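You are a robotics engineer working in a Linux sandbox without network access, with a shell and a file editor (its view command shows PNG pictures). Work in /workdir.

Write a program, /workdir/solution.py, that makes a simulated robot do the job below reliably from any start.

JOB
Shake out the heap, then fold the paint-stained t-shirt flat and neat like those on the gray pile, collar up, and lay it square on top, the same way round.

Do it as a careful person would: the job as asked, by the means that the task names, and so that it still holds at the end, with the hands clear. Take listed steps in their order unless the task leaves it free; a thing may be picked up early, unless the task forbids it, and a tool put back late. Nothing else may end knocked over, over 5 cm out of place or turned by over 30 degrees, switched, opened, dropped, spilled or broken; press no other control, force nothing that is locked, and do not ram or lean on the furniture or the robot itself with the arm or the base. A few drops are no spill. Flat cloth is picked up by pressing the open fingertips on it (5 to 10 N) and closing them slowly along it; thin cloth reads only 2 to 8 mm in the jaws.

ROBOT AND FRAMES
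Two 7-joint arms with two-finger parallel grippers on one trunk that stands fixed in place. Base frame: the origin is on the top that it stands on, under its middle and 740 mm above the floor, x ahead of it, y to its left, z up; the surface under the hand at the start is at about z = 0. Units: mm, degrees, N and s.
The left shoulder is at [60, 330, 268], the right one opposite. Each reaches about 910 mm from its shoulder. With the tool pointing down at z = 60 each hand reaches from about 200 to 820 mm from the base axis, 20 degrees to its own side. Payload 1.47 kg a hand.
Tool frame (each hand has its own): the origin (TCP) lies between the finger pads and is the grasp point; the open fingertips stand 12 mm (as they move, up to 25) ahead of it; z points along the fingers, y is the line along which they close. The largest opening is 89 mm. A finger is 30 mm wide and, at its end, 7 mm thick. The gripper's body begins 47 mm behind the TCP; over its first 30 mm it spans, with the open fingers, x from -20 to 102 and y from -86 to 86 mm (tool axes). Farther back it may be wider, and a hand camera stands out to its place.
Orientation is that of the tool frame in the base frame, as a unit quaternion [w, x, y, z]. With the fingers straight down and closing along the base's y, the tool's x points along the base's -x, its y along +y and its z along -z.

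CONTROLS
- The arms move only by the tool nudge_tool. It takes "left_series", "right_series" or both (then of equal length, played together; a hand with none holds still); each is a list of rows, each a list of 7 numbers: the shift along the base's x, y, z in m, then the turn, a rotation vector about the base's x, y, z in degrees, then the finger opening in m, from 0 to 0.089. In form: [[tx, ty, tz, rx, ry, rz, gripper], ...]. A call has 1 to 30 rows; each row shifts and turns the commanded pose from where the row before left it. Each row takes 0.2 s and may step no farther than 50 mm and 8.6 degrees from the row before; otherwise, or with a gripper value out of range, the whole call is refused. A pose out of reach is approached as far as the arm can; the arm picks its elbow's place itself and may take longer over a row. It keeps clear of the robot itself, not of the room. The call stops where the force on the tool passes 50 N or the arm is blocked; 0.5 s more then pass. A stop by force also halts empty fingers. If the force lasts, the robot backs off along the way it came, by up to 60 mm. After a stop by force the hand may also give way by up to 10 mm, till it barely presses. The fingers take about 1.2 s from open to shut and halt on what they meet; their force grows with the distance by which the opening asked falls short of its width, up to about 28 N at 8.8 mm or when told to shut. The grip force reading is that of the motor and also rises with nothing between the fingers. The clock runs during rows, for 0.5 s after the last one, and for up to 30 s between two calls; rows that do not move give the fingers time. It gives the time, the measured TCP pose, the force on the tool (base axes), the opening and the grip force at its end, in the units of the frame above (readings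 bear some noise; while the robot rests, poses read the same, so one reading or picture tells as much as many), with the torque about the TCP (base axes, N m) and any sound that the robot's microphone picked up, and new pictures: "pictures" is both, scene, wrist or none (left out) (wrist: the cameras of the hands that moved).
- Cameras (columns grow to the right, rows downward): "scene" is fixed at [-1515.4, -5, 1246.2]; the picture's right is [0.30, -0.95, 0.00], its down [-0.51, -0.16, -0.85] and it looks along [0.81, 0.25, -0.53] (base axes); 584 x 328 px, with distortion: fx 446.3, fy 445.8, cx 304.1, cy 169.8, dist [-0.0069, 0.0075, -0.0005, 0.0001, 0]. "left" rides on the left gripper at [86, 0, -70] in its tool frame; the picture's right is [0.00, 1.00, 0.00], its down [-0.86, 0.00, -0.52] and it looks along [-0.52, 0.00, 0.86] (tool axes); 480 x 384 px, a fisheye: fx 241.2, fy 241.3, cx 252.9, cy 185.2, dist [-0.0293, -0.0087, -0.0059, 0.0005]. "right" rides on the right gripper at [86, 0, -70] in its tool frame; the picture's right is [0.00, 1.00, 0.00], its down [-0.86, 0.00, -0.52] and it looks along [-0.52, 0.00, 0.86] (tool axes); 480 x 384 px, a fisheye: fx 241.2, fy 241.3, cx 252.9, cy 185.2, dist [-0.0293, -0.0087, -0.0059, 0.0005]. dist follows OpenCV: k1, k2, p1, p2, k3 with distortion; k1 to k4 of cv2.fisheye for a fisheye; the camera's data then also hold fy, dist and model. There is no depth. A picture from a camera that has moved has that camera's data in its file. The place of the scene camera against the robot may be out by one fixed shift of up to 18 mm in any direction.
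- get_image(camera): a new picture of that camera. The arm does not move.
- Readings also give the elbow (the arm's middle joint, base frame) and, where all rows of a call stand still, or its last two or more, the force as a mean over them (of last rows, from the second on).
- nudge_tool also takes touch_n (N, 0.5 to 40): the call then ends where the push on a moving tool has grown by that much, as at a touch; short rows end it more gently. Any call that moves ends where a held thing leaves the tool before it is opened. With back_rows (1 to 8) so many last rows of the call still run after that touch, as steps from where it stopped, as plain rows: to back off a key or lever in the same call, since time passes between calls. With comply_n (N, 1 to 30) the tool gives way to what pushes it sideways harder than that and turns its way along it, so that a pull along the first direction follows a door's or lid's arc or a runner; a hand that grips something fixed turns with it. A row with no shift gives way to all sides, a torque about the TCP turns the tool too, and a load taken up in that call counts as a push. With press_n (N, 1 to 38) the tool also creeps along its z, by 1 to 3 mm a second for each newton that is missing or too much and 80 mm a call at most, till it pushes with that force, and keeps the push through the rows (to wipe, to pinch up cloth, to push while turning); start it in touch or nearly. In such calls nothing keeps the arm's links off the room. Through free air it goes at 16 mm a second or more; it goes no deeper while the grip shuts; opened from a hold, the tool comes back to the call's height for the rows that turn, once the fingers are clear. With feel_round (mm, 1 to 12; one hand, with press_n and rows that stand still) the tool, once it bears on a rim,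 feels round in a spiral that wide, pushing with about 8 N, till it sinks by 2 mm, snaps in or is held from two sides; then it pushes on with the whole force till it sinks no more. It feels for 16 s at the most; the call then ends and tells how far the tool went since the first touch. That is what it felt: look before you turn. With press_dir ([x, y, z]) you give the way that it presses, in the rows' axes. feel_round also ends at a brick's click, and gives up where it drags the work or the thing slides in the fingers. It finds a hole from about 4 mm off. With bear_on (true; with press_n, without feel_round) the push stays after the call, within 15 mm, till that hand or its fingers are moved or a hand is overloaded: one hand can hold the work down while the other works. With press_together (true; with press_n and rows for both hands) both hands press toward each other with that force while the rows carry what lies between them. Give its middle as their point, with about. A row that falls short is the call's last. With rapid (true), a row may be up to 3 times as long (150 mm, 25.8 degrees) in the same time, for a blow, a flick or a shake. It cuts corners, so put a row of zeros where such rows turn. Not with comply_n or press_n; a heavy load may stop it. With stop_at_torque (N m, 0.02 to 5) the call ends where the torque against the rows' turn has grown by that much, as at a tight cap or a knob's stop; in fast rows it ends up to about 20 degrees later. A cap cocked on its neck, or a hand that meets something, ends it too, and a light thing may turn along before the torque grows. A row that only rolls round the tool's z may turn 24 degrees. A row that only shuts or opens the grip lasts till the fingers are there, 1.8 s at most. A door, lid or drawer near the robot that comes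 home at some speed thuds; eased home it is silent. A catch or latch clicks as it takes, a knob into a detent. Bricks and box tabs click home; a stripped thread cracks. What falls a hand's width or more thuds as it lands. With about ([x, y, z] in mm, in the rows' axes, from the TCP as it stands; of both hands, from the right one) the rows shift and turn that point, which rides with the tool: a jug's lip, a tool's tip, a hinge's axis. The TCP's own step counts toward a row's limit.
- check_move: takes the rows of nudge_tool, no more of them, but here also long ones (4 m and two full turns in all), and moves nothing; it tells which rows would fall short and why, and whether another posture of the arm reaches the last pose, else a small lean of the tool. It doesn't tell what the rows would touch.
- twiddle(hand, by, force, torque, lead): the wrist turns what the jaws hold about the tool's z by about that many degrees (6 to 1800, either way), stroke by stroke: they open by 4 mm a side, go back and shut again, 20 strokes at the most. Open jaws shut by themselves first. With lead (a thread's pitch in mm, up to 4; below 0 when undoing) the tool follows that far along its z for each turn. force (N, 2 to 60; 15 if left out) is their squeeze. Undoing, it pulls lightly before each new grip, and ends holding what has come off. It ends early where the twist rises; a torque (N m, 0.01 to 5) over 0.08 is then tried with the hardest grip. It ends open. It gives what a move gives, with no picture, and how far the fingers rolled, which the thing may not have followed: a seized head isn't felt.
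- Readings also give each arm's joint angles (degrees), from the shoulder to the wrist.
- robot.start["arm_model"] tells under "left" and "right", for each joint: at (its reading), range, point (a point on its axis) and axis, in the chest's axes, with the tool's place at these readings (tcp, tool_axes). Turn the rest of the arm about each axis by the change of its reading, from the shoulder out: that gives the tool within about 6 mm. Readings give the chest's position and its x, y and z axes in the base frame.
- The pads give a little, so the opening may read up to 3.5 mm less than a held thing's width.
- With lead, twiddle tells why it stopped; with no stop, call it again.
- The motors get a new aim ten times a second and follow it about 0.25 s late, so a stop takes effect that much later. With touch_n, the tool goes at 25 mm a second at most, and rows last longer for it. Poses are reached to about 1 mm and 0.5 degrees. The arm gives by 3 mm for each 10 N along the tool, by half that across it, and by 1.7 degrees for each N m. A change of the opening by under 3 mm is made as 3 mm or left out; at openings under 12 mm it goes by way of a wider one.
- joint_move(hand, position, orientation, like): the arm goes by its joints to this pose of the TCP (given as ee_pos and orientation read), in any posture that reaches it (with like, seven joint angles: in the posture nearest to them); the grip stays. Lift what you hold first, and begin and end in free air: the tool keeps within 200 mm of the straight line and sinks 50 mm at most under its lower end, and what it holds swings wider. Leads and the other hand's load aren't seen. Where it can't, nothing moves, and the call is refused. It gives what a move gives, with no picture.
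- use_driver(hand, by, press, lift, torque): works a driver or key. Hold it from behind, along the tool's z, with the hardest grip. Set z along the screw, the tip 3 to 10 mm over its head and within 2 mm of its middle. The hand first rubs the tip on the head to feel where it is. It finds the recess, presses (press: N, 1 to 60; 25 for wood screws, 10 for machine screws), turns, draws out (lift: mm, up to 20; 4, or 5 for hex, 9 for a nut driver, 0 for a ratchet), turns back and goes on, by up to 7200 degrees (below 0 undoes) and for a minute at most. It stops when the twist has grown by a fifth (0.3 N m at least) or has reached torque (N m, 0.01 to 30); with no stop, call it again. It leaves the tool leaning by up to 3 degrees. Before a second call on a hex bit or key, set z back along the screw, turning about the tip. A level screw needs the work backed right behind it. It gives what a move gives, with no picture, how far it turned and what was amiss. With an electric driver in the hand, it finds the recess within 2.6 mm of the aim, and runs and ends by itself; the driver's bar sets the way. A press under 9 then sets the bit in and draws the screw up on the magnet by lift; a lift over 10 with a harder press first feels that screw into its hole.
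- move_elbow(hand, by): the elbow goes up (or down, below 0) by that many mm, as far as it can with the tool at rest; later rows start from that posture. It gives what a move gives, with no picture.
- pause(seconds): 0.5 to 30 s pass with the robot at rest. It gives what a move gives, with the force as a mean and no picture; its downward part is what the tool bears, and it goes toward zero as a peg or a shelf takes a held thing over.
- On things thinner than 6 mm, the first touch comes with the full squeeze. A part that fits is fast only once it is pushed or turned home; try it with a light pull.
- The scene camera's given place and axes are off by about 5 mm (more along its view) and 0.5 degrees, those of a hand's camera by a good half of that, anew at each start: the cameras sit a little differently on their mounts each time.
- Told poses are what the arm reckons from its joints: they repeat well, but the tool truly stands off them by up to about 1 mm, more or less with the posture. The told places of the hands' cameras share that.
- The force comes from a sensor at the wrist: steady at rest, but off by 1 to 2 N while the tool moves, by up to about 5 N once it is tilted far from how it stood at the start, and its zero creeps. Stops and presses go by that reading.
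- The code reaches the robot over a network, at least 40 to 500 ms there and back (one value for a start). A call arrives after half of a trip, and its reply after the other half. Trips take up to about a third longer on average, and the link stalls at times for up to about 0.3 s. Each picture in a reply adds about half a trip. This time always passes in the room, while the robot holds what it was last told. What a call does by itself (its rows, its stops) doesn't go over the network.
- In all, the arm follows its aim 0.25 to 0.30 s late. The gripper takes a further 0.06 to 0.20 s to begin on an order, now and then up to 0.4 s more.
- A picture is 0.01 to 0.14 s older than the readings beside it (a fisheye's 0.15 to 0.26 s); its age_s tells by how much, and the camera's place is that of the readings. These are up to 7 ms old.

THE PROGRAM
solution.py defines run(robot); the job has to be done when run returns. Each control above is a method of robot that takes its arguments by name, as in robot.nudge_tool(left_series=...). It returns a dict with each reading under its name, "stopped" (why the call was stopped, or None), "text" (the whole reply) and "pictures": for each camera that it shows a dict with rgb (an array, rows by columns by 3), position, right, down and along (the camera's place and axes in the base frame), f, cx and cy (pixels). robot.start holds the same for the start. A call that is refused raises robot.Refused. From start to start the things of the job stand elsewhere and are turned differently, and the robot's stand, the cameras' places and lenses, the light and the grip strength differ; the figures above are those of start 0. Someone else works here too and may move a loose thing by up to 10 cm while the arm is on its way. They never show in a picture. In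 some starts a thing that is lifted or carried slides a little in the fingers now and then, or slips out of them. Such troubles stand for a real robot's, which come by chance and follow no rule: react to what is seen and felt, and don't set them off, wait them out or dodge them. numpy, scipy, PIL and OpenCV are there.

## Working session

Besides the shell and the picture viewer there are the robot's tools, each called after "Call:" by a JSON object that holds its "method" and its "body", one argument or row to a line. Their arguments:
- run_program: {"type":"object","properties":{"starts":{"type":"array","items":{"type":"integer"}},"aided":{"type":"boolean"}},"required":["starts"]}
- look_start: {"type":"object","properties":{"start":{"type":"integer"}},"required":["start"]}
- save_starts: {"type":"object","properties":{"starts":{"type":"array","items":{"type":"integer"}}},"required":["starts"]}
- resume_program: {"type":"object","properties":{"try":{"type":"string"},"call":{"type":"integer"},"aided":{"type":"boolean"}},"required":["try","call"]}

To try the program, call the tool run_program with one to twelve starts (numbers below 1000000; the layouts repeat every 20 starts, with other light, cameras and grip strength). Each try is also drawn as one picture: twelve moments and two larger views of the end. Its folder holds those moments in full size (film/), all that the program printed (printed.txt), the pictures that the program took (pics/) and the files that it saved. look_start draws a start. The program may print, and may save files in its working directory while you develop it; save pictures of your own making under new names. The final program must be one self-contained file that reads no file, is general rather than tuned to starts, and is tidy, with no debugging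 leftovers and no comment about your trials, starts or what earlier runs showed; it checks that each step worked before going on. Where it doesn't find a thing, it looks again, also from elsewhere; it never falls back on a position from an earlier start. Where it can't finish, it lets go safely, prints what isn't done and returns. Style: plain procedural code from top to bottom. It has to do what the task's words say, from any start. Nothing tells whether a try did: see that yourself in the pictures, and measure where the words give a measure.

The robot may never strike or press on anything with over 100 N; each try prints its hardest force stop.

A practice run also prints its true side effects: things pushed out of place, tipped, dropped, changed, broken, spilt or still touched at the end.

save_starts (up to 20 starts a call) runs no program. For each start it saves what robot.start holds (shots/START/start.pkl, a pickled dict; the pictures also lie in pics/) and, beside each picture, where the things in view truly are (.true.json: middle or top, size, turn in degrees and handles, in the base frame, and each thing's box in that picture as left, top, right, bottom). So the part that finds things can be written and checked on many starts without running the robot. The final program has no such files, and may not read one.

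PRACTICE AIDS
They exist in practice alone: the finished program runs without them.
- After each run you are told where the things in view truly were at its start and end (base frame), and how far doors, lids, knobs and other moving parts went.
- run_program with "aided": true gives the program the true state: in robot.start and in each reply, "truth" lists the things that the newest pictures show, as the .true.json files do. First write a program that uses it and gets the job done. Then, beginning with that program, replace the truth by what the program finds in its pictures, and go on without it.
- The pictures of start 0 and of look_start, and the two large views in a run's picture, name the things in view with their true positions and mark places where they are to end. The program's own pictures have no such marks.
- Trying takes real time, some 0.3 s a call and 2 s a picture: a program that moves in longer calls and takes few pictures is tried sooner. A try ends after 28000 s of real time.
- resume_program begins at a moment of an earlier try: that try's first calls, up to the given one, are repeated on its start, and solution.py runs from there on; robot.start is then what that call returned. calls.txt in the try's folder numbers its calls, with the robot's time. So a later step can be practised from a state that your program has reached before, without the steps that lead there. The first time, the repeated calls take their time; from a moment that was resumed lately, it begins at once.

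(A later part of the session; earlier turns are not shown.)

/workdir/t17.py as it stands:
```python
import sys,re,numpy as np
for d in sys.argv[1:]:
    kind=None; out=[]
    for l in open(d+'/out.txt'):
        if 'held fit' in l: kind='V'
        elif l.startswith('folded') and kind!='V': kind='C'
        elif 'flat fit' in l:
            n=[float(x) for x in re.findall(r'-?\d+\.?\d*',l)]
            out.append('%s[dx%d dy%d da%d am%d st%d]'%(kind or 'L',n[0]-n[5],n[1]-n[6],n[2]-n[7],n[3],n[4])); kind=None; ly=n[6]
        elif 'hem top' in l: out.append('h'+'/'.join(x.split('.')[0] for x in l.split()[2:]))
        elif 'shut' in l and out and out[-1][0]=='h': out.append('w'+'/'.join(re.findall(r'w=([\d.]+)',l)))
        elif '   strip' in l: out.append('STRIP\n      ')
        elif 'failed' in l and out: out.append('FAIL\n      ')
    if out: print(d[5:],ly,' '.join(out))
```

```bash
cd /workdir; python rd.py runs/027_start* | sed -e 's/  */ /g' | cut -c1-160; python t17.py runs/027_start*
```

```text
===== runs/027_start100
#31 gap 670 l(6.4) H2:22 r(4.0) S2:23 low S1(y494,d470) N(y139,d336) | rb138/397 Tleft0671far608.0
#46 gap 685 l(3.6) S1:18 r(4.0) S2:23 low H1(y107,d517) H2(y564,d517) | rb179/138 Tlength1686far608.0
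#59 gap 736 l(3.6) S1:16 r(5.2) H1:3 low S2(y197,d431) H2(y286,d334) | rb48/110 Tleft0737far470.0
#73 gap 454 l(3.6) S2:9 r(5.2) H1:3 low S1(y309,d648) H2(y122,d401) | HELD3744.0 7924.0 FOLDED rb83/343 FAIL the shirt does not lie flat
===== runs/027_start101
#31 gap 653 l(5.1) H2:5 r(4.1) S2:8 low S1(y457,d474) N(y111,d323) | rb137/325 Tleft0653far622.0
#44 gap 678 l(4.1) S1:8 r(4.1) S2:8 low H2(y541,d518) H1(y94,d513) | rb175/147 Tlength1678far578.0
#57 gap 741 l(4.1) S1:7 r(5.9) H1:32 low S2(y174,d388) H2(y291,d331) | rb52/50 Tleft0742far466.0
#71 gap 432 l(3.5) S2:9 r(5.1) H1:27 low S1(y257,d655) H2(y16,d383) | HELD7808.0 5096.0 rb86/184 Tleft1432far666.0
#94 gap 689 l(4.3) S1:18 r(4.9) H1:25 low S2(y107,d371) H2(y248,d329) | rb32/153 Tleft2690far452.0
#109 gap 461 l(3.2) S2:145 r(4.9) H1:24 low S1(y340,d524) H2(y90,d185) | rb91/141 Tleft3461far518.0
#132 gap 692 l(4.1) H1:9 r(4.1) S1:10 low S2(y537,d418) N(y172,d323) | rb141/293 Tleft0692far582.0
#146 gap 702 l(3.5) S2:11 r(3.5) S1:12 low H2(y134,d508) H1(y580,d494) | rb0/198 Tlength1702far638.0
#159 gap 732 l(3.5) S2:11 r(4.3) H2:6 low S1(y196,d445) H1(y301,d332) | rb43/52 Tleft0733far472.0
#173 gap 466 l(3.5) S1:5 r(4.3) H2:6 low S2(y292,d646) H1(y8,d426) | HELD4720.0 11136.0 FOLDED rb88/597
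===== runs/027_start102
#33 gap 711 l(3.7) S1:20 r(3.7) H1:14 low S2(y237,d465) N(y583,d326) | rb40/237 Tleft0712far604.0
#47 gap 529 l(4.8) S2:13 r(3.7) H1:13 low S1(y386,d651) H2(y-58,d446) | HELD0.0 3032.0 FOLDED rb89/608
===== runs/027_start103
#33 gap 716 l(5.6) S1:13 r(4.8) H1:28 low S2(y208,d484) N(y544,d334) | rb47/32 Tleft0716far594.0
#47 gap 507 l(5.3) S2:6 r(4.8) H1:27 low S1(y292,d634) H2(y114,d350) | HELD2176.0 14560.0 FOLDED rb87/307
===== runs/027_start106
#31 gap 675 l(4.8) H2:13 r(4.1) S2:13 low H1(y433,d299) S1(y568,d257) | rb135/209 Tleft0675far626.0
#46 gap 695 l(3.6) S1:10 r(3.6) S2:12 low H2(y565,d507) H1(y117,d505) | rb0/234 Tlength1696far588.0
#59 gap 720 l(3.6) S1:9 r(4.8) H1:34 low S2(y179,d412) H2(y271,d328) | rb47/101 Tleft0721far476.0
#74 gap 432 l(4.4) S2:7 r(4.8) H1:32 low S1(y271,d641) H2(y-28,d388) | HELD8572.0 4768.0 rb90/118 Tleft1432far666.0
#94 gap 677 l(5.3) S1:7 r(4.8) H1:31 low S2(y129,d370) H2(y241,d327) | rb35/56 Tleft2677far448.0
#109 gap 432 l(4.1) S2:110 r(4.8) H1:30 low S1(y293,d537) N(y449,d203) | rb83/386 Tleft3432far558.0
#130 gap 631 l(4.8) H1:9,S2:33 r(4.1) S1:4 low H2(y457,d294) N(y340,d96) | rb0/0 Ttangled0632far378.0
#153 gap 713 l(3.6) H2:31 r(3.2) N:137 low H1(y507,d362) S1(y364,d343) | rb60/111 Tleft0713far472.0
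#167 gap 620 l(2.7) H1:16 r(2.7) N:151 low S1(y72,d514) H2(y604,d426) | rb84/296 Tleft1620far574.0
#180 gap 432 l(6.0) S1:79 r(2.7) N:123 low H1(y182,d606) H2(y346,d447) | HELD1276.0 3060.0 rb39/356 Tleft2432far666.0
===== runs/027_start107
#32 gap 600 l(5.3) H2:22,S1:37 r(4.1) S2:17 low H1(y390,d352) N(y271,d62) | rb0/0 Ttangled0600far404.0
#52 gap 674 l(4.1) S1:18 r(4.3) H1:16 low S2(y268,d450) H2(y288,d315) | rb47/67 Tleft0675far558.0
#66 gap 506 l(4.3) S2:10 r(4.3) H1:16 low S1(y358,d653) H2(y26,d415) | HELD1804.0 5488.0 FOLDED rb88/461
===== runs/027_start109
#93 gap 627 l(4.8) H2:8 r(3.6) N:59,S2:119 low H1(y463,d323) S1(y271,d321) | rb0/0 Ttangled0628far402.0
#114 gap 720 l(2.9) S1:2 r(3.6) H1:19 low S2(y263,d466) N(y604,d319) | rb39/40 Tleft0721far562.0
#129 gap 529 l(3.1) S2:7 r(3.6) H1:16 low S1(y340,d639) H2(y-32,d382) | HELD2624.0 7012.0 FOLDED rb98/140
===== runs/027_start110
#32 gap 758 l(3.5) S1:23 r(4.1) H1:19 low S2(y230,d468) N(y576,d337) | rb45/100 Tleft0759far610.0
#46 gap 533 l(4.9) S2:8 r(4.1) H1:20 low S1(y366,d647) H2(y-48,d445) | HELD936.0 3952.0 FOLDED rb92/540
===== runs/027_start112
#35 gap 639 l(5.2) H2:18,S1:50 r(3.8) S2:6 low H1(y448,d281) N(y314,d133) | rb0/0 Ttangled0639far370.0
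#56 gap 604 l(7.7) H1:15 r(2.8) N:53 low S2(y261,d331) H2(y577,d293) | rb0/0 Ttangled0605far418.0
#78 gap 708 l(4.9) H1:10 r(4.5) S1:11 low S2(y540,d410) N(y177,d317) | rb142/225 Tleft0708far536.0
#92 gap 675 l(4.5) S2:12 r(4.5) S1:10 low H1(y572,d513) H2(y107,d500) | rb0/306 Tlength1676far640.0
#108 gap 742 l(3.8) S2:11 r(3.8) H2:17 low S1(y225,d441) H1(y299,d330) | rb47/34 Tleft0742far458.0
#122 gap 476 l(3.5) S1:8 r(3.8) H2:18 low S2(y317,d643) H1(y-39,d414) | HELD1408.0 8832.0 FOLDED rb84/338
===== runs/027_start113
#40 gap 618 l(6.4) N:15,S1:28 r(4.4) H1:22 low H2(y230,d336) S2(y432,d225) | rb109/29 Tleft0619far430.0
#52 gap 541 l(5.2) N:99 r(4.4) H1:23 low S1(y494,d425) H2(y37,d409) | rb112/36 Tleft1541far478.0
#63 gap 344 l(3.2) H2:62 r(4.0) H1:21 low N(y238,d600) S2(y7,d501) | rb16/424 Ttangled2344far664.0
#88 gap 620 l(4.8) H2:20 r(4.0) N:50 low H1(y511,d393) S2(y-4,d283) | rb52/205 Tleft0620far502.0
#102 gap 643 l(3.6) H1:18 r(4.0) N:44 low H2(y567,d421) S1(y27,d409) | rb73/268 Tleft1643far548.0
#116 gap 705 l(3.2) H2:15 r(4.0) N:45 low H1(y500,d385) S1(y289,d306) | rb135/97 Tleft2705far456.0
#129 gap 617 l(4.8) H1:2 r(4.0) N:44 low H2(y536,d393) S1(y384,d148) | rb148/34 Tleft3618far480.0
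#150 gap 740 l(4.4) S2:9 r(2.8) H2:14 low S1(y247,d475) N(y590,d323) | rb44/19 Tleft0740far568.0
#164 gap 529 l(4.4) S1:10 r(2.8) H2:15 low S2(y352,d638) H1(y-29,d406) | HELD1524.0 4304.0 FOLDED rb94/409
===== runs/027_start115
#40 gap 629 l(4.4) S2:35 r(6.4) H2:6 low S1(y314,d421) H1(y192,d296) | rb114/18 Tleft0629far498.0
#55 gap 506 l(3.7) S1:1 r(6.0) H2:6 low S2(y263,d625) N(y491,d349) | HELD356.0 11708.0 rb84/444 Tleft1507far666.0
#77 gap 665 l(4.8) S2:8 r(4.8) H2:5 low S1(y147,d436) N(y502,d337) | rb29/60 Tleft2665far518.0
#93 gap 498 l(3.7) S1:34 r(5.3) H2:6 low S2(y219,d567) N(y477,d303) | rb83/92 Tleft3498far624.0
#116 gap 711 l(3.9) H2:9 r(4.4) S2:15 low S1(y550,d403) N(y184,d312) | rb139/569 Tleft0711far574.0
#129 gap 687 l(3.9) S1:11 r(4.4) S2:16 low H1(y137,d517) H2(y564,d517) | rb0/417 Tlength1688far628.0
#142 gap 735 l(3.9) S1:10 r(3.9) H1:33 low S2(y232,d465) H2(y282,d327) | rb53/15 Tleft0736far540.0
#157 gap 509 l(3.9) S2:3 r(3.9) H1:33 low S1(y339,d641) H2(y90,d395) | HELD3928.0 13596.0 FOLDED rb87/362
===== runs/027_start117
#33 gap 705 l(4.0) H2:22 r(4.0) S2:49 low S1(y434,d409) H1(y453,d322) | rb129/165 Tleft0706far536.0
#47 gap 588 l(4.8) S1:20 r(3.6) S2:49 low H1(y61,d564) H2(y521,d530) | rb5/107 Tlength1588far624.0
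#60 gap 694 l(4.8) S1:19 r(4.4) H1:33 low S2(y154,d408) H2(y277,d371) | rb46/117 Tleft0694far490.0
#76 gap 425 l(4.4) S2:9 r(4.0) H1:24 low S1(y260,d643) H2(y103,d420) | HELD10364.0 2204.0 rb87/81 Tleft1425far666.0
#97 gap 657 l(4.0) S1:15 r(4.0) H1:21 low S2(y109,d389) H2(y268,d362) | rb28/133 Tleft2657far474.0
#111 gap 452 l(3.2) S2:139 r(4.0) H1:16 low S1(y355,d534) H2(y258,d206) | rb94/103 Tleft3452far548.0
#134 gap 718 l(4.4) H1:32 r(4.8) S1:10 low S2(y553,d405) N(y185,d322) | rb141/255 Tleft0718far582.0
#147 gap 685 l(4.4) S2:12 r(4.8) S1:12 low H1(y584,d526) H2(y124,d517) | rb179/169 Tlength1686far624.0
#160 gap 757 l(4.0) S2:13 r(4.4) H2:16 low S1(y238,d442) H1(y306,d337) | rb44/18 Tleft0758far452.0
#174 gap 479 l(4.8) S1:2 r(4.4) H2:20 low S2(y290,d643) H1(y46,d433) | HELD588.0 3448.0 FOLDED rb99/219
027_start100 -430.0 V[dx-117 dy-35 da-16 am23100 st1056] FAIL
       FAIL
       FAIL
       FAIL
       FAIL
       FAIL
       FAIL
       FAIL
       FAIL
       FAIL
      
027_start101 -450.43750205 V[dx-74 dy-19 da-11 am15576 st0] h70/650/82 w4.3/7.3 L[dx-33 dy12 da-4 am1244 st1188] h4/651/41 w5.7/4.1 STRIP
      
027_start102 -470.0 V[dx-78 dy44 da-9 am8 st1228] h2/650/7 w4.4/4.8 STRIP
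       L[dx-47 dy-2 da-1 am0 st0] h-5/650/-8 w4.4/4.1 L[dx-6 dy3 da2 am0 st1208] h-6/650/0 w3.7/4.1 STRIP
      
027_start103 -441.95874755 V[dx-109 dy-28 da-11 am16060 st736] h100/645/118 w4.1/6.0 L[dx-26 dy17 da0 am508 st0] h6/659/-2 w4.1/4.1 L[dx-25 dy9 da0 am1524 st1104] h23/661/18 w4.4/4.1 L[dx-14 dy14 da0 am12 st0] h2/656/-1 w5.3/4.4 L[dx-11 dy14 da2 am2260 st1212] h-2/661/-1 w4.4/4.8 STRIP
      
027_start107 -435.66666241 V[dx-99 dy11 da-12 am8032 st584] h36/629/46 w6.0/6.5 L[dx-19 dy8 da-3 am0 st0] h0/653/0 w4.3/3.6 L[dx-21 dy10 da-2 am0 st960] h-3/659/1 w4.1/4.3 STRIP
      
027_start109 -430.0 V[dx-97 dy11 da-7 am12528 st744] h61/629/72 w5.3/4.1 L[dx-43 dy41 da0 am52 st0] h13/654/0 w4.1/4.1 L[dx-31 dy25 da-2 am0 st1060] h-1/655/11 w6.0/4.1 STRIP
      
027_start110 -430.0 V[dx-67 dy12 da-7 am5288 st488] h22/636/23 w4.9/4.9 L[dx-7 dy23 da0 am0 st0] h-3/656/0 w4.9/3.5 L[dx-7 dy16 da1 am0 st924] h-4/655/-1 w5.2/4.3 STRIP
      
027_start112 -470.0 V[dx-91 dy7 da-13 am7348 st0] h0/616/0 w3.8/3.5 C[dx-52 dy-15 da-5 am7712 st1416] h44/643/41 w4.5/3.5 L[dx-10 dy53 da1 am0 st0] h-3/650/0 w4.5/3.5 FAIL
      
027_start113 -470.0 V[dx-88 dy32 da-9 am3728 st0] h24/636/35 w4.8/4.4 L[dx-41 dy12 da-6 am1116 st1060] h-2/631/-1 w4.0/6.0 STRIP
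      
027_start115 -430.0 V[dx-116 dy-18 da-14 am16188 st1076] h88/626/114 w5.3/7.6 L[dx-47 dy12 da-4 am28 st0] h3/655/-2
027_start117 -430.0 V[dx-51 dy-14 da-8 am5540 st0] h19/619/3 w4.0/4.8 L[dx3 dy38 da-1 am0 st1140] h-5/655/-6 w4.4/4.8
```

```bash
cd /workdir; wc -l lib.py arm.py see.py fit.py job.py dbg.py; cat job.py
```

```text
  110 lib.py
  224 arm.py
  170 see.py
   57 fit.py
  621 job.py
   89 dbg.py
 1271 total
# ---------------------------------------------------------------- shaking out

STAND = {'left': (430, 130, 480), 'right': (430, -270, 480)}
SHORT = 425.0
PATIENCE = 620.0


def check_time(grace=0.0):
    if S['reply']['t'] > PATIENCE + grace:
        raise Trouble('time is up')


def stand_at(place, heading=0.0):
    """Waypoints to a place from which the hand's camera overlooks the table."""
    return [at(place, heading, 12 * unit(heading), 89), at()]


def first_look():
    """Find the pile, and the paint spots on the table, which are not to be taken for cloth."""
    for place in ((400, 330, 490), (400, 470, 560), (330, 250, 560)):
        move({'left': stand_at(place), 'right': stand_at((400, -100, 490))})
        pic = shot('left')
        pile = find_pile(pic)
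        if pile is not None:
            S['pile'] = pile
            break
    if 'pile' not in S:
        raise Trouble('the pile was not found')
    print('pile', np.round(S['pile']))  #D
    spots, large = np.zeros(GX.shape, bool), np.zeros(GX.shape, bool)
    for pic in (pic, shot('right')):
        gray = not_wood(*top_view(pic)) & ~pile_shadow(pic, 4)
        spots |= gray
        for piece in pieces(gray, 4000):
            large |= piece
    S['spots'] = morph(spots & ~morph(large, cv2.MORPH_DILATE, 10), cv2.MORPH_DILATE, 6)


def within_reach(hand):
    """Where on the table that hand can pinch, however it is turned."""
    near_pile = morph(polygon(box_corners(S['pile'])), cv2.MORPH_DILATE, 45)
    roomy = (np.hypot(GX - 60, np.abs(GY) - 330) > 200) & (GX > 190) & (GX < 636) & (GY > -365)
    x, y, z = S['pose'][OTHER[hand]][:3]
    apart = (np.hypot(GX - x, GY - y) > 220) | (z > 450)
    return (np.hypot(GX - 60, GY - SHOULDER[hand][1]) < 825) & roomy & apart & TABLE & ~near_pile


def tip_of(hand, cloth, direction, inset):
    """The point nearest to the cloth's farthest tip that the hand can pinch, and a heading for that."""
    points, good = points_of(morph(cloth, cv2.MORPH_OPEN, 6)), points_of(morph(cloth, cv2.MORPH_ERODE, 8) & within_reach(hand))
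    if not len(good):
        raise Trouble('no cloth within reach of the %s hand' % hand)
    end = points[np.argmax(points @ unit(direction))]
    along = bearing(end - points[np.linalg.norm(points - end, axis=1) < 60].mean(0))
    point = good[np.argmin(np.linalg.norm(good - end + inset * unit(along), axis=1))]
    off = wrap(along - handy(hand, point), 180)
    upright = np.linalg.norm(lean_for(hand, (*point, 0))) < 15
    return point, handy(hand, point) + upright * np.sign(off) * max(0, abs(off) - 35)


def far_end(view):
    return GX[view['cloth']].max(initial=0)


def pinch_tip(hand, direction, depth=700.0, z=8.0):
    """Pinch the tip that lies farthest in that direction, within depth of the shirt's far end; the hand starts where it overlooks it."""
    stand = S['pose'][hand].copy()
    for inset, opening, level, thickest in ((22, 60, 0, 22), (32, 44, -1, 22), (14, 44, -2, 44)):
        view = look([hand], z)
        point, heading = tip_of(hand, view['cloth'] & (GX > far_end(view) - depth), direction, inset)
        dbg_draw(view, 'tip', [point])  #D
        pinch({hand: pinch_path(hand, point, heading, opening, level, above=160)})
        if holds(hand) and width(hand) < thickest:
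            return
        move({hand: [at(grip=60, rows=2), at(z=160)] + stand_at(stand[:3], stand[3])})
    raise Trouble('the %s hand gets no hold' % hand)


def hang_and_shake(hand):
    move_holding({hand: [at(z=130), at((430, 130, 520), -35 * SIDE[hand]), at((425, 150, 820))]})
    shake([hand], (0, 0, -100), 2)


def draw_out():
    """The right hand shakes the shirt and draws it toward the wall; how far from that hand its lowest tip then lies."""
    hang_and_shake('right')
    move_holding({'right': [at((440, -220, 390)), at((430, -410, 310), 40, (0, -10))]}, 65)
    move({'left': stand_at((410, 110, 490), -20)})
    view = look(['left'], 8)
    dbg_draw(view, 'drawn')  #D
    print('   drawn', GY[view['cloth']].max(initial=WALL) - S['pose']['right'][1])  #D
    return GY[view['cloth']].max(initial=WALL) - S['pose']['right'][1]


def find_shirt():
    """The map of the shirt on the table. If it shows from nowhere, the shirt has been left on the pile."""
    for left, right in (((400, 250, 490), (400, -140, 490)), ((340, 120, 560), (450, -280, 520))):
        move({'left': stand_at(left), 'right': stand_at(right)})
        cloth = look(z=20)['cloth']
        if cloth.sum() * CELL ** 2 > 12000:
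            return cloth
    if 'thin' in S:
        take_off_pile()
    raise Trouble('the shirt was not found')


def stand_aside():
    return stand_at((380, 460, 490))


def stand_by():
    return stand_at((430, -160, 480))


def drop(z=150):
    return [at(z=z), at(grip=60, rows=2), at(z=z + 110)]


def take_other_end():
    move({'left': stand_aside(), 'right': [at((440, -350, 100)), at(grip=60, rows=2), at(z=200)] + stand_by()})
    pinch_tip('right', 90)


def take_heap():
    """Hang the shirt from any point, lay it out and take the tip that hung lowest with the right hand."""
    cloth = find_shirt()
    if 3 * (cloth & within_reach('left')).sum() > (cloth & within_reach('right')).sum():
        move({'left': stand_at((400, 100, 490)), 'right': [at((500, -350, 620), 0, (40, 0))]})
        pinch_tip('left', 0, z=20)
        hang_and_shake('left')
        move_holding({'left': [at((435, 110, 640)), at((445, -170, 280), -52), at((440, -330, 220))]})
        move({'left': drop(90) + [at((420, 50, 380))] + stand_aside(), 'right': [at()] * 4 + stand_by()})
        pinch_tip('right', 90)
    else:
        move({'left': stand_aside()})
        pinch_tip('right', 0, z=20)
        draw_out()
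        take_other_end()


def hang_out():
    """The right hand changes ends till the shirt hangs at full length; then the left one takes the lower end."""
    for least in (440, 420, 380, 300):
        if draw_out() > least:
            return pinch_tip('left', 90)
        take_other_end()
    raise Trouble('the shirt does not hang out')


def gap_between():
    return np.linalg.norm(S['pose']['left'][:3] - S['pose']['right'][:3])


def draw_taut(stride):
    """Move the left hand away from the right one till the cloth between them pulls; returns how far it went."""
    (x, y, z), slack, pull, gone = S['pose']['left'][:3], S['reply']['right_wrist_force'][1], 0.0, 0.0
    while pull < 1.5 and gap_between() < 720:
        gone += stride if pull < 0.6 else stride / 2
        move_holding({'left': [at((x, y + gone, z))]})
        pull = S['reply']['right_wrist_force'][1] - slack
        dbg_log('gap %.0f pull %.1f' % (gap_between(), pull))  #D
    if pull > 2.5:
        gone -= min(stride / 2, 6 * (pull - 1.5))
        move_holding({'left': [at((x, y + gone, z))]})
    return gone


def spread_and_shake():
    """Lift the shirt with both hands, draw it taut between them and shake it."""
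    gap = max(gap_between() - 10, 300)

    def pair(x, z):
        return at((x, gap - 370, z), 80), at((x, -370, z), 35)
    rise = tuple(at(z=max(S['pose'][hand][2], 120)) for hand in HANDS) if gap < 330 else (at(), at())
    move_holding(both(rise, pair(540, 480), pair(600, 680), (at(), at())))
    draw_taut(44)
    shake(HANDS, (0, 0, -100), 2)
    dbg_scene()  #D


def lay_across():
    """Draw the hanging shirt over the table toward the robot, still holding it."""
    y = S['pose']['left'][1]
    pairs = [(at((x, y, z), lean=(lean, 0)), at((x + more, -370, z), lean=(lean, 0))) for x, z, more, lean in ((690, 450, 0, 0), (300, 240, 30, 10))]
    move_holding(both(*pairs, (at(), at())), 65)


def bring_end_in(view):
    """Lay a short shirt anew from lower down, so that its far end comes free; draw a long one well onto the table."""
    if far_end(view) < SHORT:
        return move_holding({hand: [at((x, S['pose'][hand][1], z)) for x, z in ((640, 420), (450, 140))] for hand in HANDS}, 65)
    for _ in range(3):
        if far_end(view) < 640:
            return
        rise = 100 if far_end(view) > 655 else 50
        move_holding({hand: [at(z=S['pose'][hand][2] + rise), at()] for hand in HANDS}, 50)
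        view = look()


def take_far_corner(hand, direction):
    """One hand lets go and takes a corner at the shirt's far end, while the other keeps its hold."""
    stand = stand_at((450, -20, 480), -15) if hand == 'left' else stand_at((450, -110, 480), 10)
    move({hand: drop() + stand, OTHER[hand]: [at(z=150)]})
    pinch_tip(hand, direction, 200.0, 3.0)


def hang_anew(by_far_corner):
    """Hang the shirt from the right hand alone, by the hold that it has or by the far corner."""
    move({'left': drop() + stand_aside(), 'right': drop() + stand_by() if by_far_corner else [at(z=150)]})
    if by_far_corner:
        pinch_tip('right', 0, 200.0, 3.0)
    hang_out()


def lies_open(view):
    """Whether the half of the shirt that is away from the hands lies spread out, the collar toward the pile."""
    zone = across(layout()) > 90
    if (view['cloth'] & zone).sum() * CELL ** 2 < 45000:
        return False
    (fit, amiss), (_, reverse) = (fit_shirt(view, zone, turn + np.arange(80, 111, 3)) for turn in (0, 180))
    print('   held fit', np.round(fit), amiss, reverse)  #D
    dbg_draw(view, 'held', lines=[on_shirt(fit, OUTLINE)])  #D
    return amiss < min(9500, 0.75 * reverse) and np.linalg.norm(fit[:2] - layout()[:2]) < 180


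def shake_out():
    """Go from corner to corner till the left hand has a sleeve, and the right one the hem on that side.

    The hem's corners are 360 to 440 mm apart, those of one side under 545, opposite ones about 720.
    The ribs run straight away from the hands if these have both sleeves or both corners of the hem.
    A hold that the right hand has kept for some rounds without success is given up.
    """
    take_heap()
    hang_out()
    kept = 0
    for _ in range(10):
        spread_and_shake()
        gap = gap_between()
        narrow = gap < 545
        if narrow:
            lay_sideways(corner_hold())
        else:
            lay_across()
        view = look()
        if narrow and gap > 425 and lies_open(view):
            return fold_over(corner_hold(), 70)
        dbg_draw(view, 'laid')  #D
        check_time()
        axis = ribs(view, GX > 400, 35)
        lengthwise = axis is not None and abs(wrap(axis - 10 * narrow, 180)) < 20
        tangled = far_end(view) < SHORT or gap < 350
        print('   turn', 'tangled' if tangled else 'length' if lengthwise else 'left', kept, round(gap), 'far', far_end(view))  #D
        bring_end_in(view)
        kept += 1
        if lengthwise and gap > 440 and not tangled:
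            take_far_corner('right', -50)
            kept = 0
        elif tangled or (kept > 3 and gap < 700):
            hang_anew(by_far_corner=True)
            kept = 0
        elif lengthwise:
            hang_anew(by_far_corner=False)
        else:
            take_far_corner('left', 0)
    raise Trouble('the shirt does not open out')


# ---------------------------------------------------------------- folding
# A hold on one side of the shirt is: how much further out the left hand has it than the right one,
# how far from the hem the left and the right hand have it, their headings from the shirt's axis,
# and the room that it needs to spare at the wall.

FOLD = 123.0
TAB = 28.0


def layout(spare=0.0):
    """Where the shirt is folded: between the wall and the pile, the collar toward the pile; spare is more room at the wall."""
    far, near = box_corners(S['pile'])[1:3]
    y = np.clip(np.interp(355, [near[0], far[0]], [near[1], far[1]]) - 720, -470, -430)
    return np.array([np.interp(y, [-470, -440], [378, 412]), y + spare, np.interp(y, [-470, -440], [97, 101])])


def across(fit):
    """For each cell of the map, how far it lies beyond the shirt's middle line."""
    return in_pattern(fit, np.dstack([GX, GY]))[..., 0]


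def corner_hold():
    return [100.0, 15 + np.sqrt(max(gap_between(), 150) ** 2 - 100 ** 2), 15.0, -32, -32, 65]


def topmost(fit, u):
    """How far up the shirt, at u across, the left fingers can come down beside the pile and the arm's foot."""
    heights = np.arange(760, 400, -2.0)
    points = on_shirt(fit, np.c_[np.full_like(heights, u), heights])
    free = (in_pattern(S['pile'][:3], points)[:, 0] > S['pile'][4] / 2 + 24) & (np.linalg.norm(points - SHOULDER['left'][:2], axis=1) > 175)
    return heights[free].max(initial=400)


def side_pair(fit, hold, u, z, slope=90, lean=0.0):
    """Waypoints for a hold: the right hand at u across and z high, the left one further along the cloth's slope."""
    du, dz = hold[0] * unit(slope)
    top = hold[1] if z + dz > 80 else min(hold[1], topmost(fit, u + du))
    upper, lower = on_shirt(fit, [(u + du, top), (u, hold[2])])
    lean = lean * unit(fit[2] - 90)
    return at((*upper, z + dz), fit[2] + hold[3], lean), at((*lower, z), fit[2] + hold[4], lean + off_the_wall(fit, lower))


def off_the_wall(fit, place):
    return -np.interp(place[1], [-460, -380], [22, 0]) * unit(fit[2])


def lay_sideways(hold):
    """Draw the shirt, which hangs from one side, over the table's far edge toward the robot, still holding it."""
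    fit = layout(hold[5])
    outside = np.array([725, fit[1] + 12, 90])
    if hold[0]:
        pairs = [side_pair(outside, hold, 0, 540), side_pair(outside, hold, 0, 380), side_pair(fit, hold, 130, 290, 105), side_pair(fit, hold, -70, 225, 112, 12)]
    else:
        pairs = [side_pair(outside, hold, 0, 570), side_pair(outside, hold, 0, 300), side_pair(fit, hold, 130, 200), side_pair(fit, hold, -40, 80), side_pair(fit, hold, 12 - FOLD, 12)]
    move_holding(both(*pairs, (at(), at())), 55)
    dbg_log('laid')  #D


def let_go(level, away):
    move({hand: release_path(hand, level, away) + stand_at(STAND[hand]) for hand in HANDS})


def fold_over(hold, flap):
    """Lay the held corners, with a flap that wide at the hem, back onto the shirt, and let them go."""
    fit, pairs = layout(hold[5]), []
    for angle in (90, 120, 150, 180):
        share = angle / 180
        u, z = -136 - flap * unit(angle)[0] - 16 * share, 0.85 * flap * unit(angle)[1] + 8 + 10 * share
        pairs.append(side_pair(fit, hold, u, z, 180 - angle, -30 * share ** 2))
    move_holding(both(*pairs), 40)
    dbg_log('folded')  #D
    let_go(11, unit(fit[2] - 90))


def look_flat(most_amiss):
    """The shirt as it lies with its near side folded: the view, the fit of the rest, and the area amiss there."""
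    view = look()
    if view['cloth'].sum() * CELL ** 2 < 80000:
        raise Trouble('the shirt does not lie open')
    axis = ribs(view, GX > 350)
    fit, amiss = fit_shirt(view, across(layout()) > -40, np.arange(-8, 9, 4) + (layout()[2] if axis is None else axis))
    print('   flat fit', np.round(fit), amiss, 'stains', stains(view), 'layout', layout())  #D
    dbg_draw(view, 'flat', lines=[on_shirt(fit, OUTLINE)])  #D
    if amiss > most_amiss or abs(fit[2] - layout()[2]) > 25 or fit[0] < layout()[0] - 175:
        raise Trouble('the shirt does not lie flat')
    return view, fit, amiss


def edge_along(view, fit, start, end):
    """How far along a line of the pattern, which starts on the cloth, the cloth reaches; NaN where its edge is hidden."""
    length = np.linalg.norm(np.subtract(end, start))
    columns, rows = np.round(cell_of(on_shirt(fit, np.linspace(start, end, int(length) + 1)))).astype(int).T
    rows, columns = np.clip(rows, 0, GX.shape[0] - 1), np.clip(columns, 0, GX.shape[1] - 1)
    reach = np.flatnonzero(view['cloth'][rows, columns]).max(initial=0)
    return float(reach) if view['known'][rows, columns][reach:reach + 24].any() and TABLE[rows, columns][reach:reach + 8].all() else np.nan


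def hem_and_top(view, fit, u):
    """Where the cloth begins and ends at u across; the pattern stands in for a hidden edge."""
    seen = np.array([200 - edge_along(view, fit, (u, 200), (u, -80)), 400 + edge_along(view, fit, (u, 400), (u, 730))])
    return np.where(np.isnan(seen), [0, np.interp(abs(u), *np.array(HALF[:3:-1]).T)], seen)


def pinch_side(fit, places, opening=2 * TAB, outward=0):
    """Pinch the shirt at two places of its pattern, closing across it; the hold, or None."""
    places[0, 1] = min(places[0, 1], topmost(fit, places[0, 0]))
    places[1, 1] += max(0, -440 - on_shirt(fit, places[1])[1])
    paths = {}
    for hand, point, turn in zip(HANDS, on_shirt(fit, places), (-180, 0)):
        if point[0] + (1 + outward) * opening / 2 > 672:
            raise Trouble('the shirt lies too far out')
        paths[hand] = pinch_path(hand, point, fit[2] + turn, opening, -1.5, outward * unit(fit[2] - 90), off_the_wall(fit, point) / 2)
    pinch(paths)
    if all(map(holds, HANDS)):
        return [places[0, 0] - places[1, 0], places[0, 1], places[1, 1], -180, 0, 35 * outward]
    let_go(3, np.zeros(2))
    return None


def far_corners(view, fit):
    """The places just inside the far sleeve's tip and the hem's far corner, as far as they lie on the table."""
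    places = np.array([(324, 506), (194, hem_and_top(view, fit, 205)[0] + 22)], float)
    places[:, 0] -= np.maximum(0, on_shirt(fit, places)[:, 0] - 618) / unit(fit[2] - 90)[0]
    return places


def hang_by_side(fit, hold, u):
    """Lift the shirt by its far side, held at u across, draw it taut and shake it."""
    high = np.array([600, layout()[1] + 25, 90])
    slack = [hold[0], hold[1] - 15, *hold[2:]]
    move_holding(both(side_pair(fit, hold, u - 20, 100, 70), side_pair(high, slack, -60, 400), side_pair(high, slack, 0, 620), (at(), at())))
    hold[1] += draw_taut(14) - 15
    shake(HANDS, (0, 0, -90), 1)
    dbg_scene()  #D


def turn_over(fit, hold, u):
    """Lift the shirt by its far side and lay it down on its other face."""
    hang_by_side(fit, hold, u)
    lay_sideways(hold)
    if hold[0]:
        fold_over(hold, 55)
    else:
        let_go(11, -0.6 * unit(layout()[2] - 90))


def lay_strip(hold):
    """The shirt hangs from a fold line. Draw its lower side onto the table, then lay the body back over it, the held flap underneath."""
    fit = np.array([458, max(layout()[1], -462), 94])
    outside = np.array([725, fit[1] + 12, 90])
    move_holding(both(side_pair(outside, hold, 0, 570), side_pair(outside, hold, 0, 300), side_pair(fit, hold, 60, 238), side_pair(fit, hold, -236, 196)), 55)
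    dbg_log('inward')  #D
    move_holding(both(*(side_pair(fit, hold, u, z) for u, z in ((-176, 218), (-125, 206), (76, 36), (110, 14)))), 40)
    dbg_log('outward')  #D
    S['thin'] = (width('left') + width('right')) / 2
    let_go(13, 0.6 * unit(fit[2] - 90))
    return fit


def look_strip(fit):
    """The place of the folded strip, its width, and whether it is straight and face up."""
    view, heights = look(z=8), np.linspace(40, 600, 15)
    near, far = (np.array([side * edge_along(view, fit, (0, v), (260 * side, v)) for v in heights]) for side in (-1, 1))
    seen = ~np.isnan(near + far)
    dbg_draw(view, 'strip', lines=[on_shirt(fit, OUTLINE)])  #D
    if seen.sum() < 8:
        raise Trouble('the folded shirt is not in view')
    slope, middle = theilslopes((near + far)[seen] / 2, heights[seen], method='joint')[:2]
    fit = np.r_[on_shirt(fit, (middle, 0)), fit[2] - np.degrees(np.arctan(slope))]
    hems, tops = np.array([hem_and_top(view, fit, u) for u in (-40, -20, 0, 20, 40)]).T
    fit[:2] = on_shirt(fit, (0, np.clip(np.median(tops) - 670, -20, 20)))
    widths = (far - near)[seen]
    breadth = np.median(widths)
    print('   strip', np.round(fit), np.round(near).tolist(), np.round(far).tolist(), breadth, hems.tolist(), tops.tolist(), stains(view))  #D
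    even = np.sort(np.abs(widths - breadth))[-3] < 14 and widths.max() < breadth + 25
    return fit, breadth, even and abs(breadth - 264) < 17 and abs(np.median(tops) - 672) < 25 and np.median(hems) > -40 and stains(view) > 350


def fold_sides():
    """Turn the shirt over by a side's fold line till it lies flat on its back; then fold both sides under."""
    for turn in range(8):
        check_time(70)
        view, fit, amiss = look_flat(14000 if turn else 20000)
        hem, top = hem_and_top(view, fit, FOLD)
        print('   hem top', hem, round(top), hem_and_top(view, fit, 205)[0])  #D
        on_line = top > 618 and hem_and_top(view, fit, 205)[0] < hem + 45
        places = np.array([(FOLD, top - 28), (FOLD, hem + 22)]) if on_line else far_corners(view, fit)
        hold = pinch_side(fit, places) if on_line else pinch_side(fit, places, 50, 1)
        if hold and on_line and stains(view) > 350 and amiss < 2000 + 1000 * turn and hold[2] < 40:
            hang_by_side(fit, hold, FOLD)
            fit, breadth, straight = look_strip(lay_strip(hold))
            if straight:
                return fit
            places = np.array([(breadth / 2 - 24, 622), (breadth / 2 - 24, 28)])
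            hold = pinch_side(fit, places)
        if hold:
            turn_over(fit, hold, places[1, 0])
    raise Trouble('the sides do not fold straight')


# ---------------------------------------------------------------- stacking

WAIST = 311.0
SPAN = 90.0


def over_pile():
    return stand_at((S['pile'][0] - 50, S['pile'][1], 490))


def pinch_waist(fit):
    """Pinch the strip at its waist, at either side, so that each hand has the flap beneath as well."""
    hands = HANDS
    for attempt in range(3):
        paths = {hand: pinch_path(hand, on_shirt(fit, (SIDE[hand] * SPAN, WAIST)), fit[2] - 90, 66 + 6 * attempt, -3.5 - attempt, above=150) for hand in hands}
        pinch({hand: path[2:] if attempt else path for hand, path in paths.items()})
        dbg_log('waist')  #D
        hands = [hand for hand in HANDS if width(hand) < S['thin'] + 1.8]
        if not hands:
            return


def lay_on_pile(fit):
    """Lift the strip by its waist, which folds it in half, and draw it onto the pile, the collar trailing on top."""
    pile, end, short = S['pile'], S['pile'][3] / 2 - 27, 0.0

    def pair(middle, axis, z):
        return tuple(at((*middle + SIDE[hand] * SPAN * unit(axis + 90), z), axis + 90) for hand in HANDS)

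    def on_pile(along, z):
        return pair(pile[:2] + along * unit(pile[2]) + (2 + 0.5 * short) * unit(pile[2] - 90), pile[2], z + PILE_TOP)
    while np.linalg.norm(on_pile(end - short, 24)[1][0][:3] - SHOULDER['right']) > REACH:
        short += 2
    print('   short', short)  #D
    middle = on_shirt(fit, (0, WAIST))
    move_holding(both(pair(middle, fit[2] - 180, 370), pair(middle + [0, 90], -45, 425)), 45)
    move_holding(both(pair(np.array([380.0, 200]), pile[2] - 10, 425), on_pile(end - 333, 370), (at(rows=4), at())), 45)
    dbg_log('hanging')  #D
    move_holding(both(on_pile(end - 328, 286), on_pile(end - 212, 170), on_pile(end - max(85, short + 25), 62), on_pile(end - short, 24)), 33)
    dbg_log('down')  #D
    away = 0.5 * unit(pile[2])
    if short:
        move({'right': release_path('right', PILE_TOP + 20, away)})
        move({'left': [at(S['pose']['left'][:2] + short * (unit(pile[2]) + 0.5 * unit(pile[2] + 90)))]}, 15)
    move({hand: release_path(hand, PILE_TOP + 20, away) for hand in HANDS if S['pose'][hand][6] == 0})
    move({'left': [at((*pile[:2] + [0, 60], 300))] + over_pile(), 'right': [at((480, 170, 300))] + stand_at((430, -130, 480))})


def collar_offset(before, after):
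    """How far the collar on top lies to the right of the one beneath and ahead of it, and how much alike they are."""
    points = on_shirt(S['pile'][:3], np.dstack(np.meshgrid(np.arange(-156, 157, CELL), np.arange(-10, -255, -CELL))))
    shades = []
    for pic, z in ((before, PILE_TOP), (after, PILE_TOP + 10)):
        u, v, _ = np.float32(project(pic, np.insert(points, 2, z, axis=2)))
        tone = np.log(cv2.remap(pic['rgb'].sum(2, dtype=np.float32), u, v, cv2.INTER_LINEAR) + 12)
        shades.append(np.clip(cv2.GaussianBlur(tone, (0, 0), 1.5) - cv2.GaussianBlur(tone, (0, 0), 14), -0.05, 0.05))
    _, likeness, _, corner = cv2.minMaxLoc(cv2.matchTemplate(shades[1], shades[0][30:-30, 30:-30], cv2.TM_CCOEFF_NORMED))
    return (corner[0] - 30) * CELL, (30 - corner[1]) * CELL, likeness


def stroke_aside(aside):
    """The collar end lies that far to the right: press the fingertips on it and draw it back to the middle."""
    pile, still = S['pile'], [0, 0, 0, 0, 0, 0, 0.07]
    start = on_shirt(pile[:3], (aside - 85 * np.sign(aside), -85))
    move({'left': [at((*start, 160), pile[2] + 90, grip=70), at(z=PILE_TOP + 24)]})
    step = [*map(float, aside / 5000 * unit(pile[2] + 90)), *still[2:]]
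    S['reply'] = S['robot'].nudge_tool(left_series=[still] * 8 + [step] * 5 + [still] * 2, press_n=4.0)
    dbg_keep(S['reply'])  #D
    take_readings('left')
    dbg_log('stroked')  #D
    move({'left': [at(z=160)] + over_pile()})


def overhang(before, after):
    """How far the new cloth reaches over the pile's sides, and over its ends."""
    pile = S['pile']
    new = not_wood(*top_view(after, PILE_TOP + 10)) & ~morph(not_wood(*top_view(before, PILE_TOP + 10)), cv2.MORPH_DILATE, 4)
    offsets = np.abs(in_pattern(pile[:3], points_of(morph(new, cv2.MORPH_OPEN, 4))))
    dbg_draw(dict(image=top_view(after, PILE_TOP + 10)[0], cloth=new), 'end', lines=[box_corners(pile)])  #D
    return offsets[offsets.max(1) < 400].max(0, initial=0) - pile[:2:-1] / 2


def square_up(before):
    """Stroke the collar end to the pile's middle; whether the shirt then lies square, smooth and collar up."""
    for strokes_left in (2, 1, 0):
        after = shot('left')
        aside, ahead, likeness = collar_offset(before, after)
        over = overhang(before, after)
        print('   collar', aside, ahead, round(likeness, 2), 'over', np.round(over))  #D
        if not strokes_left or likeness < 0.4 or abs(aside) < 10:
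            break
        stroke_aside(aside)
    image, seen = top_view(after, PILE_TOP + 10)
    axis = ribs(dict(image=image, cloth=polygon(box_corners(S['pile']))), seen, 35)
    return 0.4 < likeness < 0.92 and abs(aside) < 20 and -32 < ahead < 20 and (over < [24, 38]).all() and axis is not None and abs(wrap(axis - S['pile'][2], 180)) < 9


def stack(fit):
    """Look for the pile anew and lay the strip on it, folded in half; whether it then lies square."""
    move({'left': over_pile()})
    before = shot('left')
    pile = find_pile(before)
    if pile is not None:
        S['pile'] = pile
    move({'left': stand_at(STAND['left'])})
    pinch_waist(fit)
    lay_on_pile(fit)
    dbg_log('done')  #D
    return square_up(before)


def take_off_pile():
    for attempt in range(3):
        pinch({'left': pinch_path('left', S['pile'][:2] - 40 * attempt * unit(S['pile'][2]), S['pile'][2], level=PILE_TOP + 6 - 2 * attempt, above=150)})
        dbg_log('off pile')  #D
        if holds('left'):
            return


def put_down():
    """Whatever is held is set down on the middle of the table, and both hands stand back."""
    for _ in range(3):
        try:
            move({hand: [at(z=max(S['pose'][hand][2], 200))] for hand in HANDS}, 40)
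            held = [hand for hand in HANDS if holds(hand)]
            if held:
                places = {hand: (380, -100 + SIDE[hand] * (110 if len(held) == 2 else 0)) for hand in held}
                paths = {hand: [at(z=500), at((*places[hand], 500), 0), at(z=100)] for hand in held}
                move({hand: paths.get(hand, [at((430, 300 * SIDE[hand], 480), 0)]) for hand in HANDS}, 60)
            move({hand: [at(grip=60, rows=2), at(z=300)] + stand_at(STAND[hand]) for hand in HANDS})
            return
        except (Trouble, S['robot'].Refused):
            continue


def run(robot):
    begin(robot)
    for attempts_left in range(9, -1, -1):
        try:
            first_look()
            shake_out()
            if dbg_after(stack(fold_sides())):
                return
            print('The shirt does not lie square on the pile.')
            if not attempts_left or S['reply']['t'] > PATIENCE:
                break
            take_off_pile()
        except (Trouble, robot.Refused) as trouble:
            print('A step failed:', trouble)
            dbg_scene()  #D
        put_down()
        if S['reply']['t'] > PATIENCE:
            break
    print('Not done: the shirt is not folded neatly on the pile.')
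```

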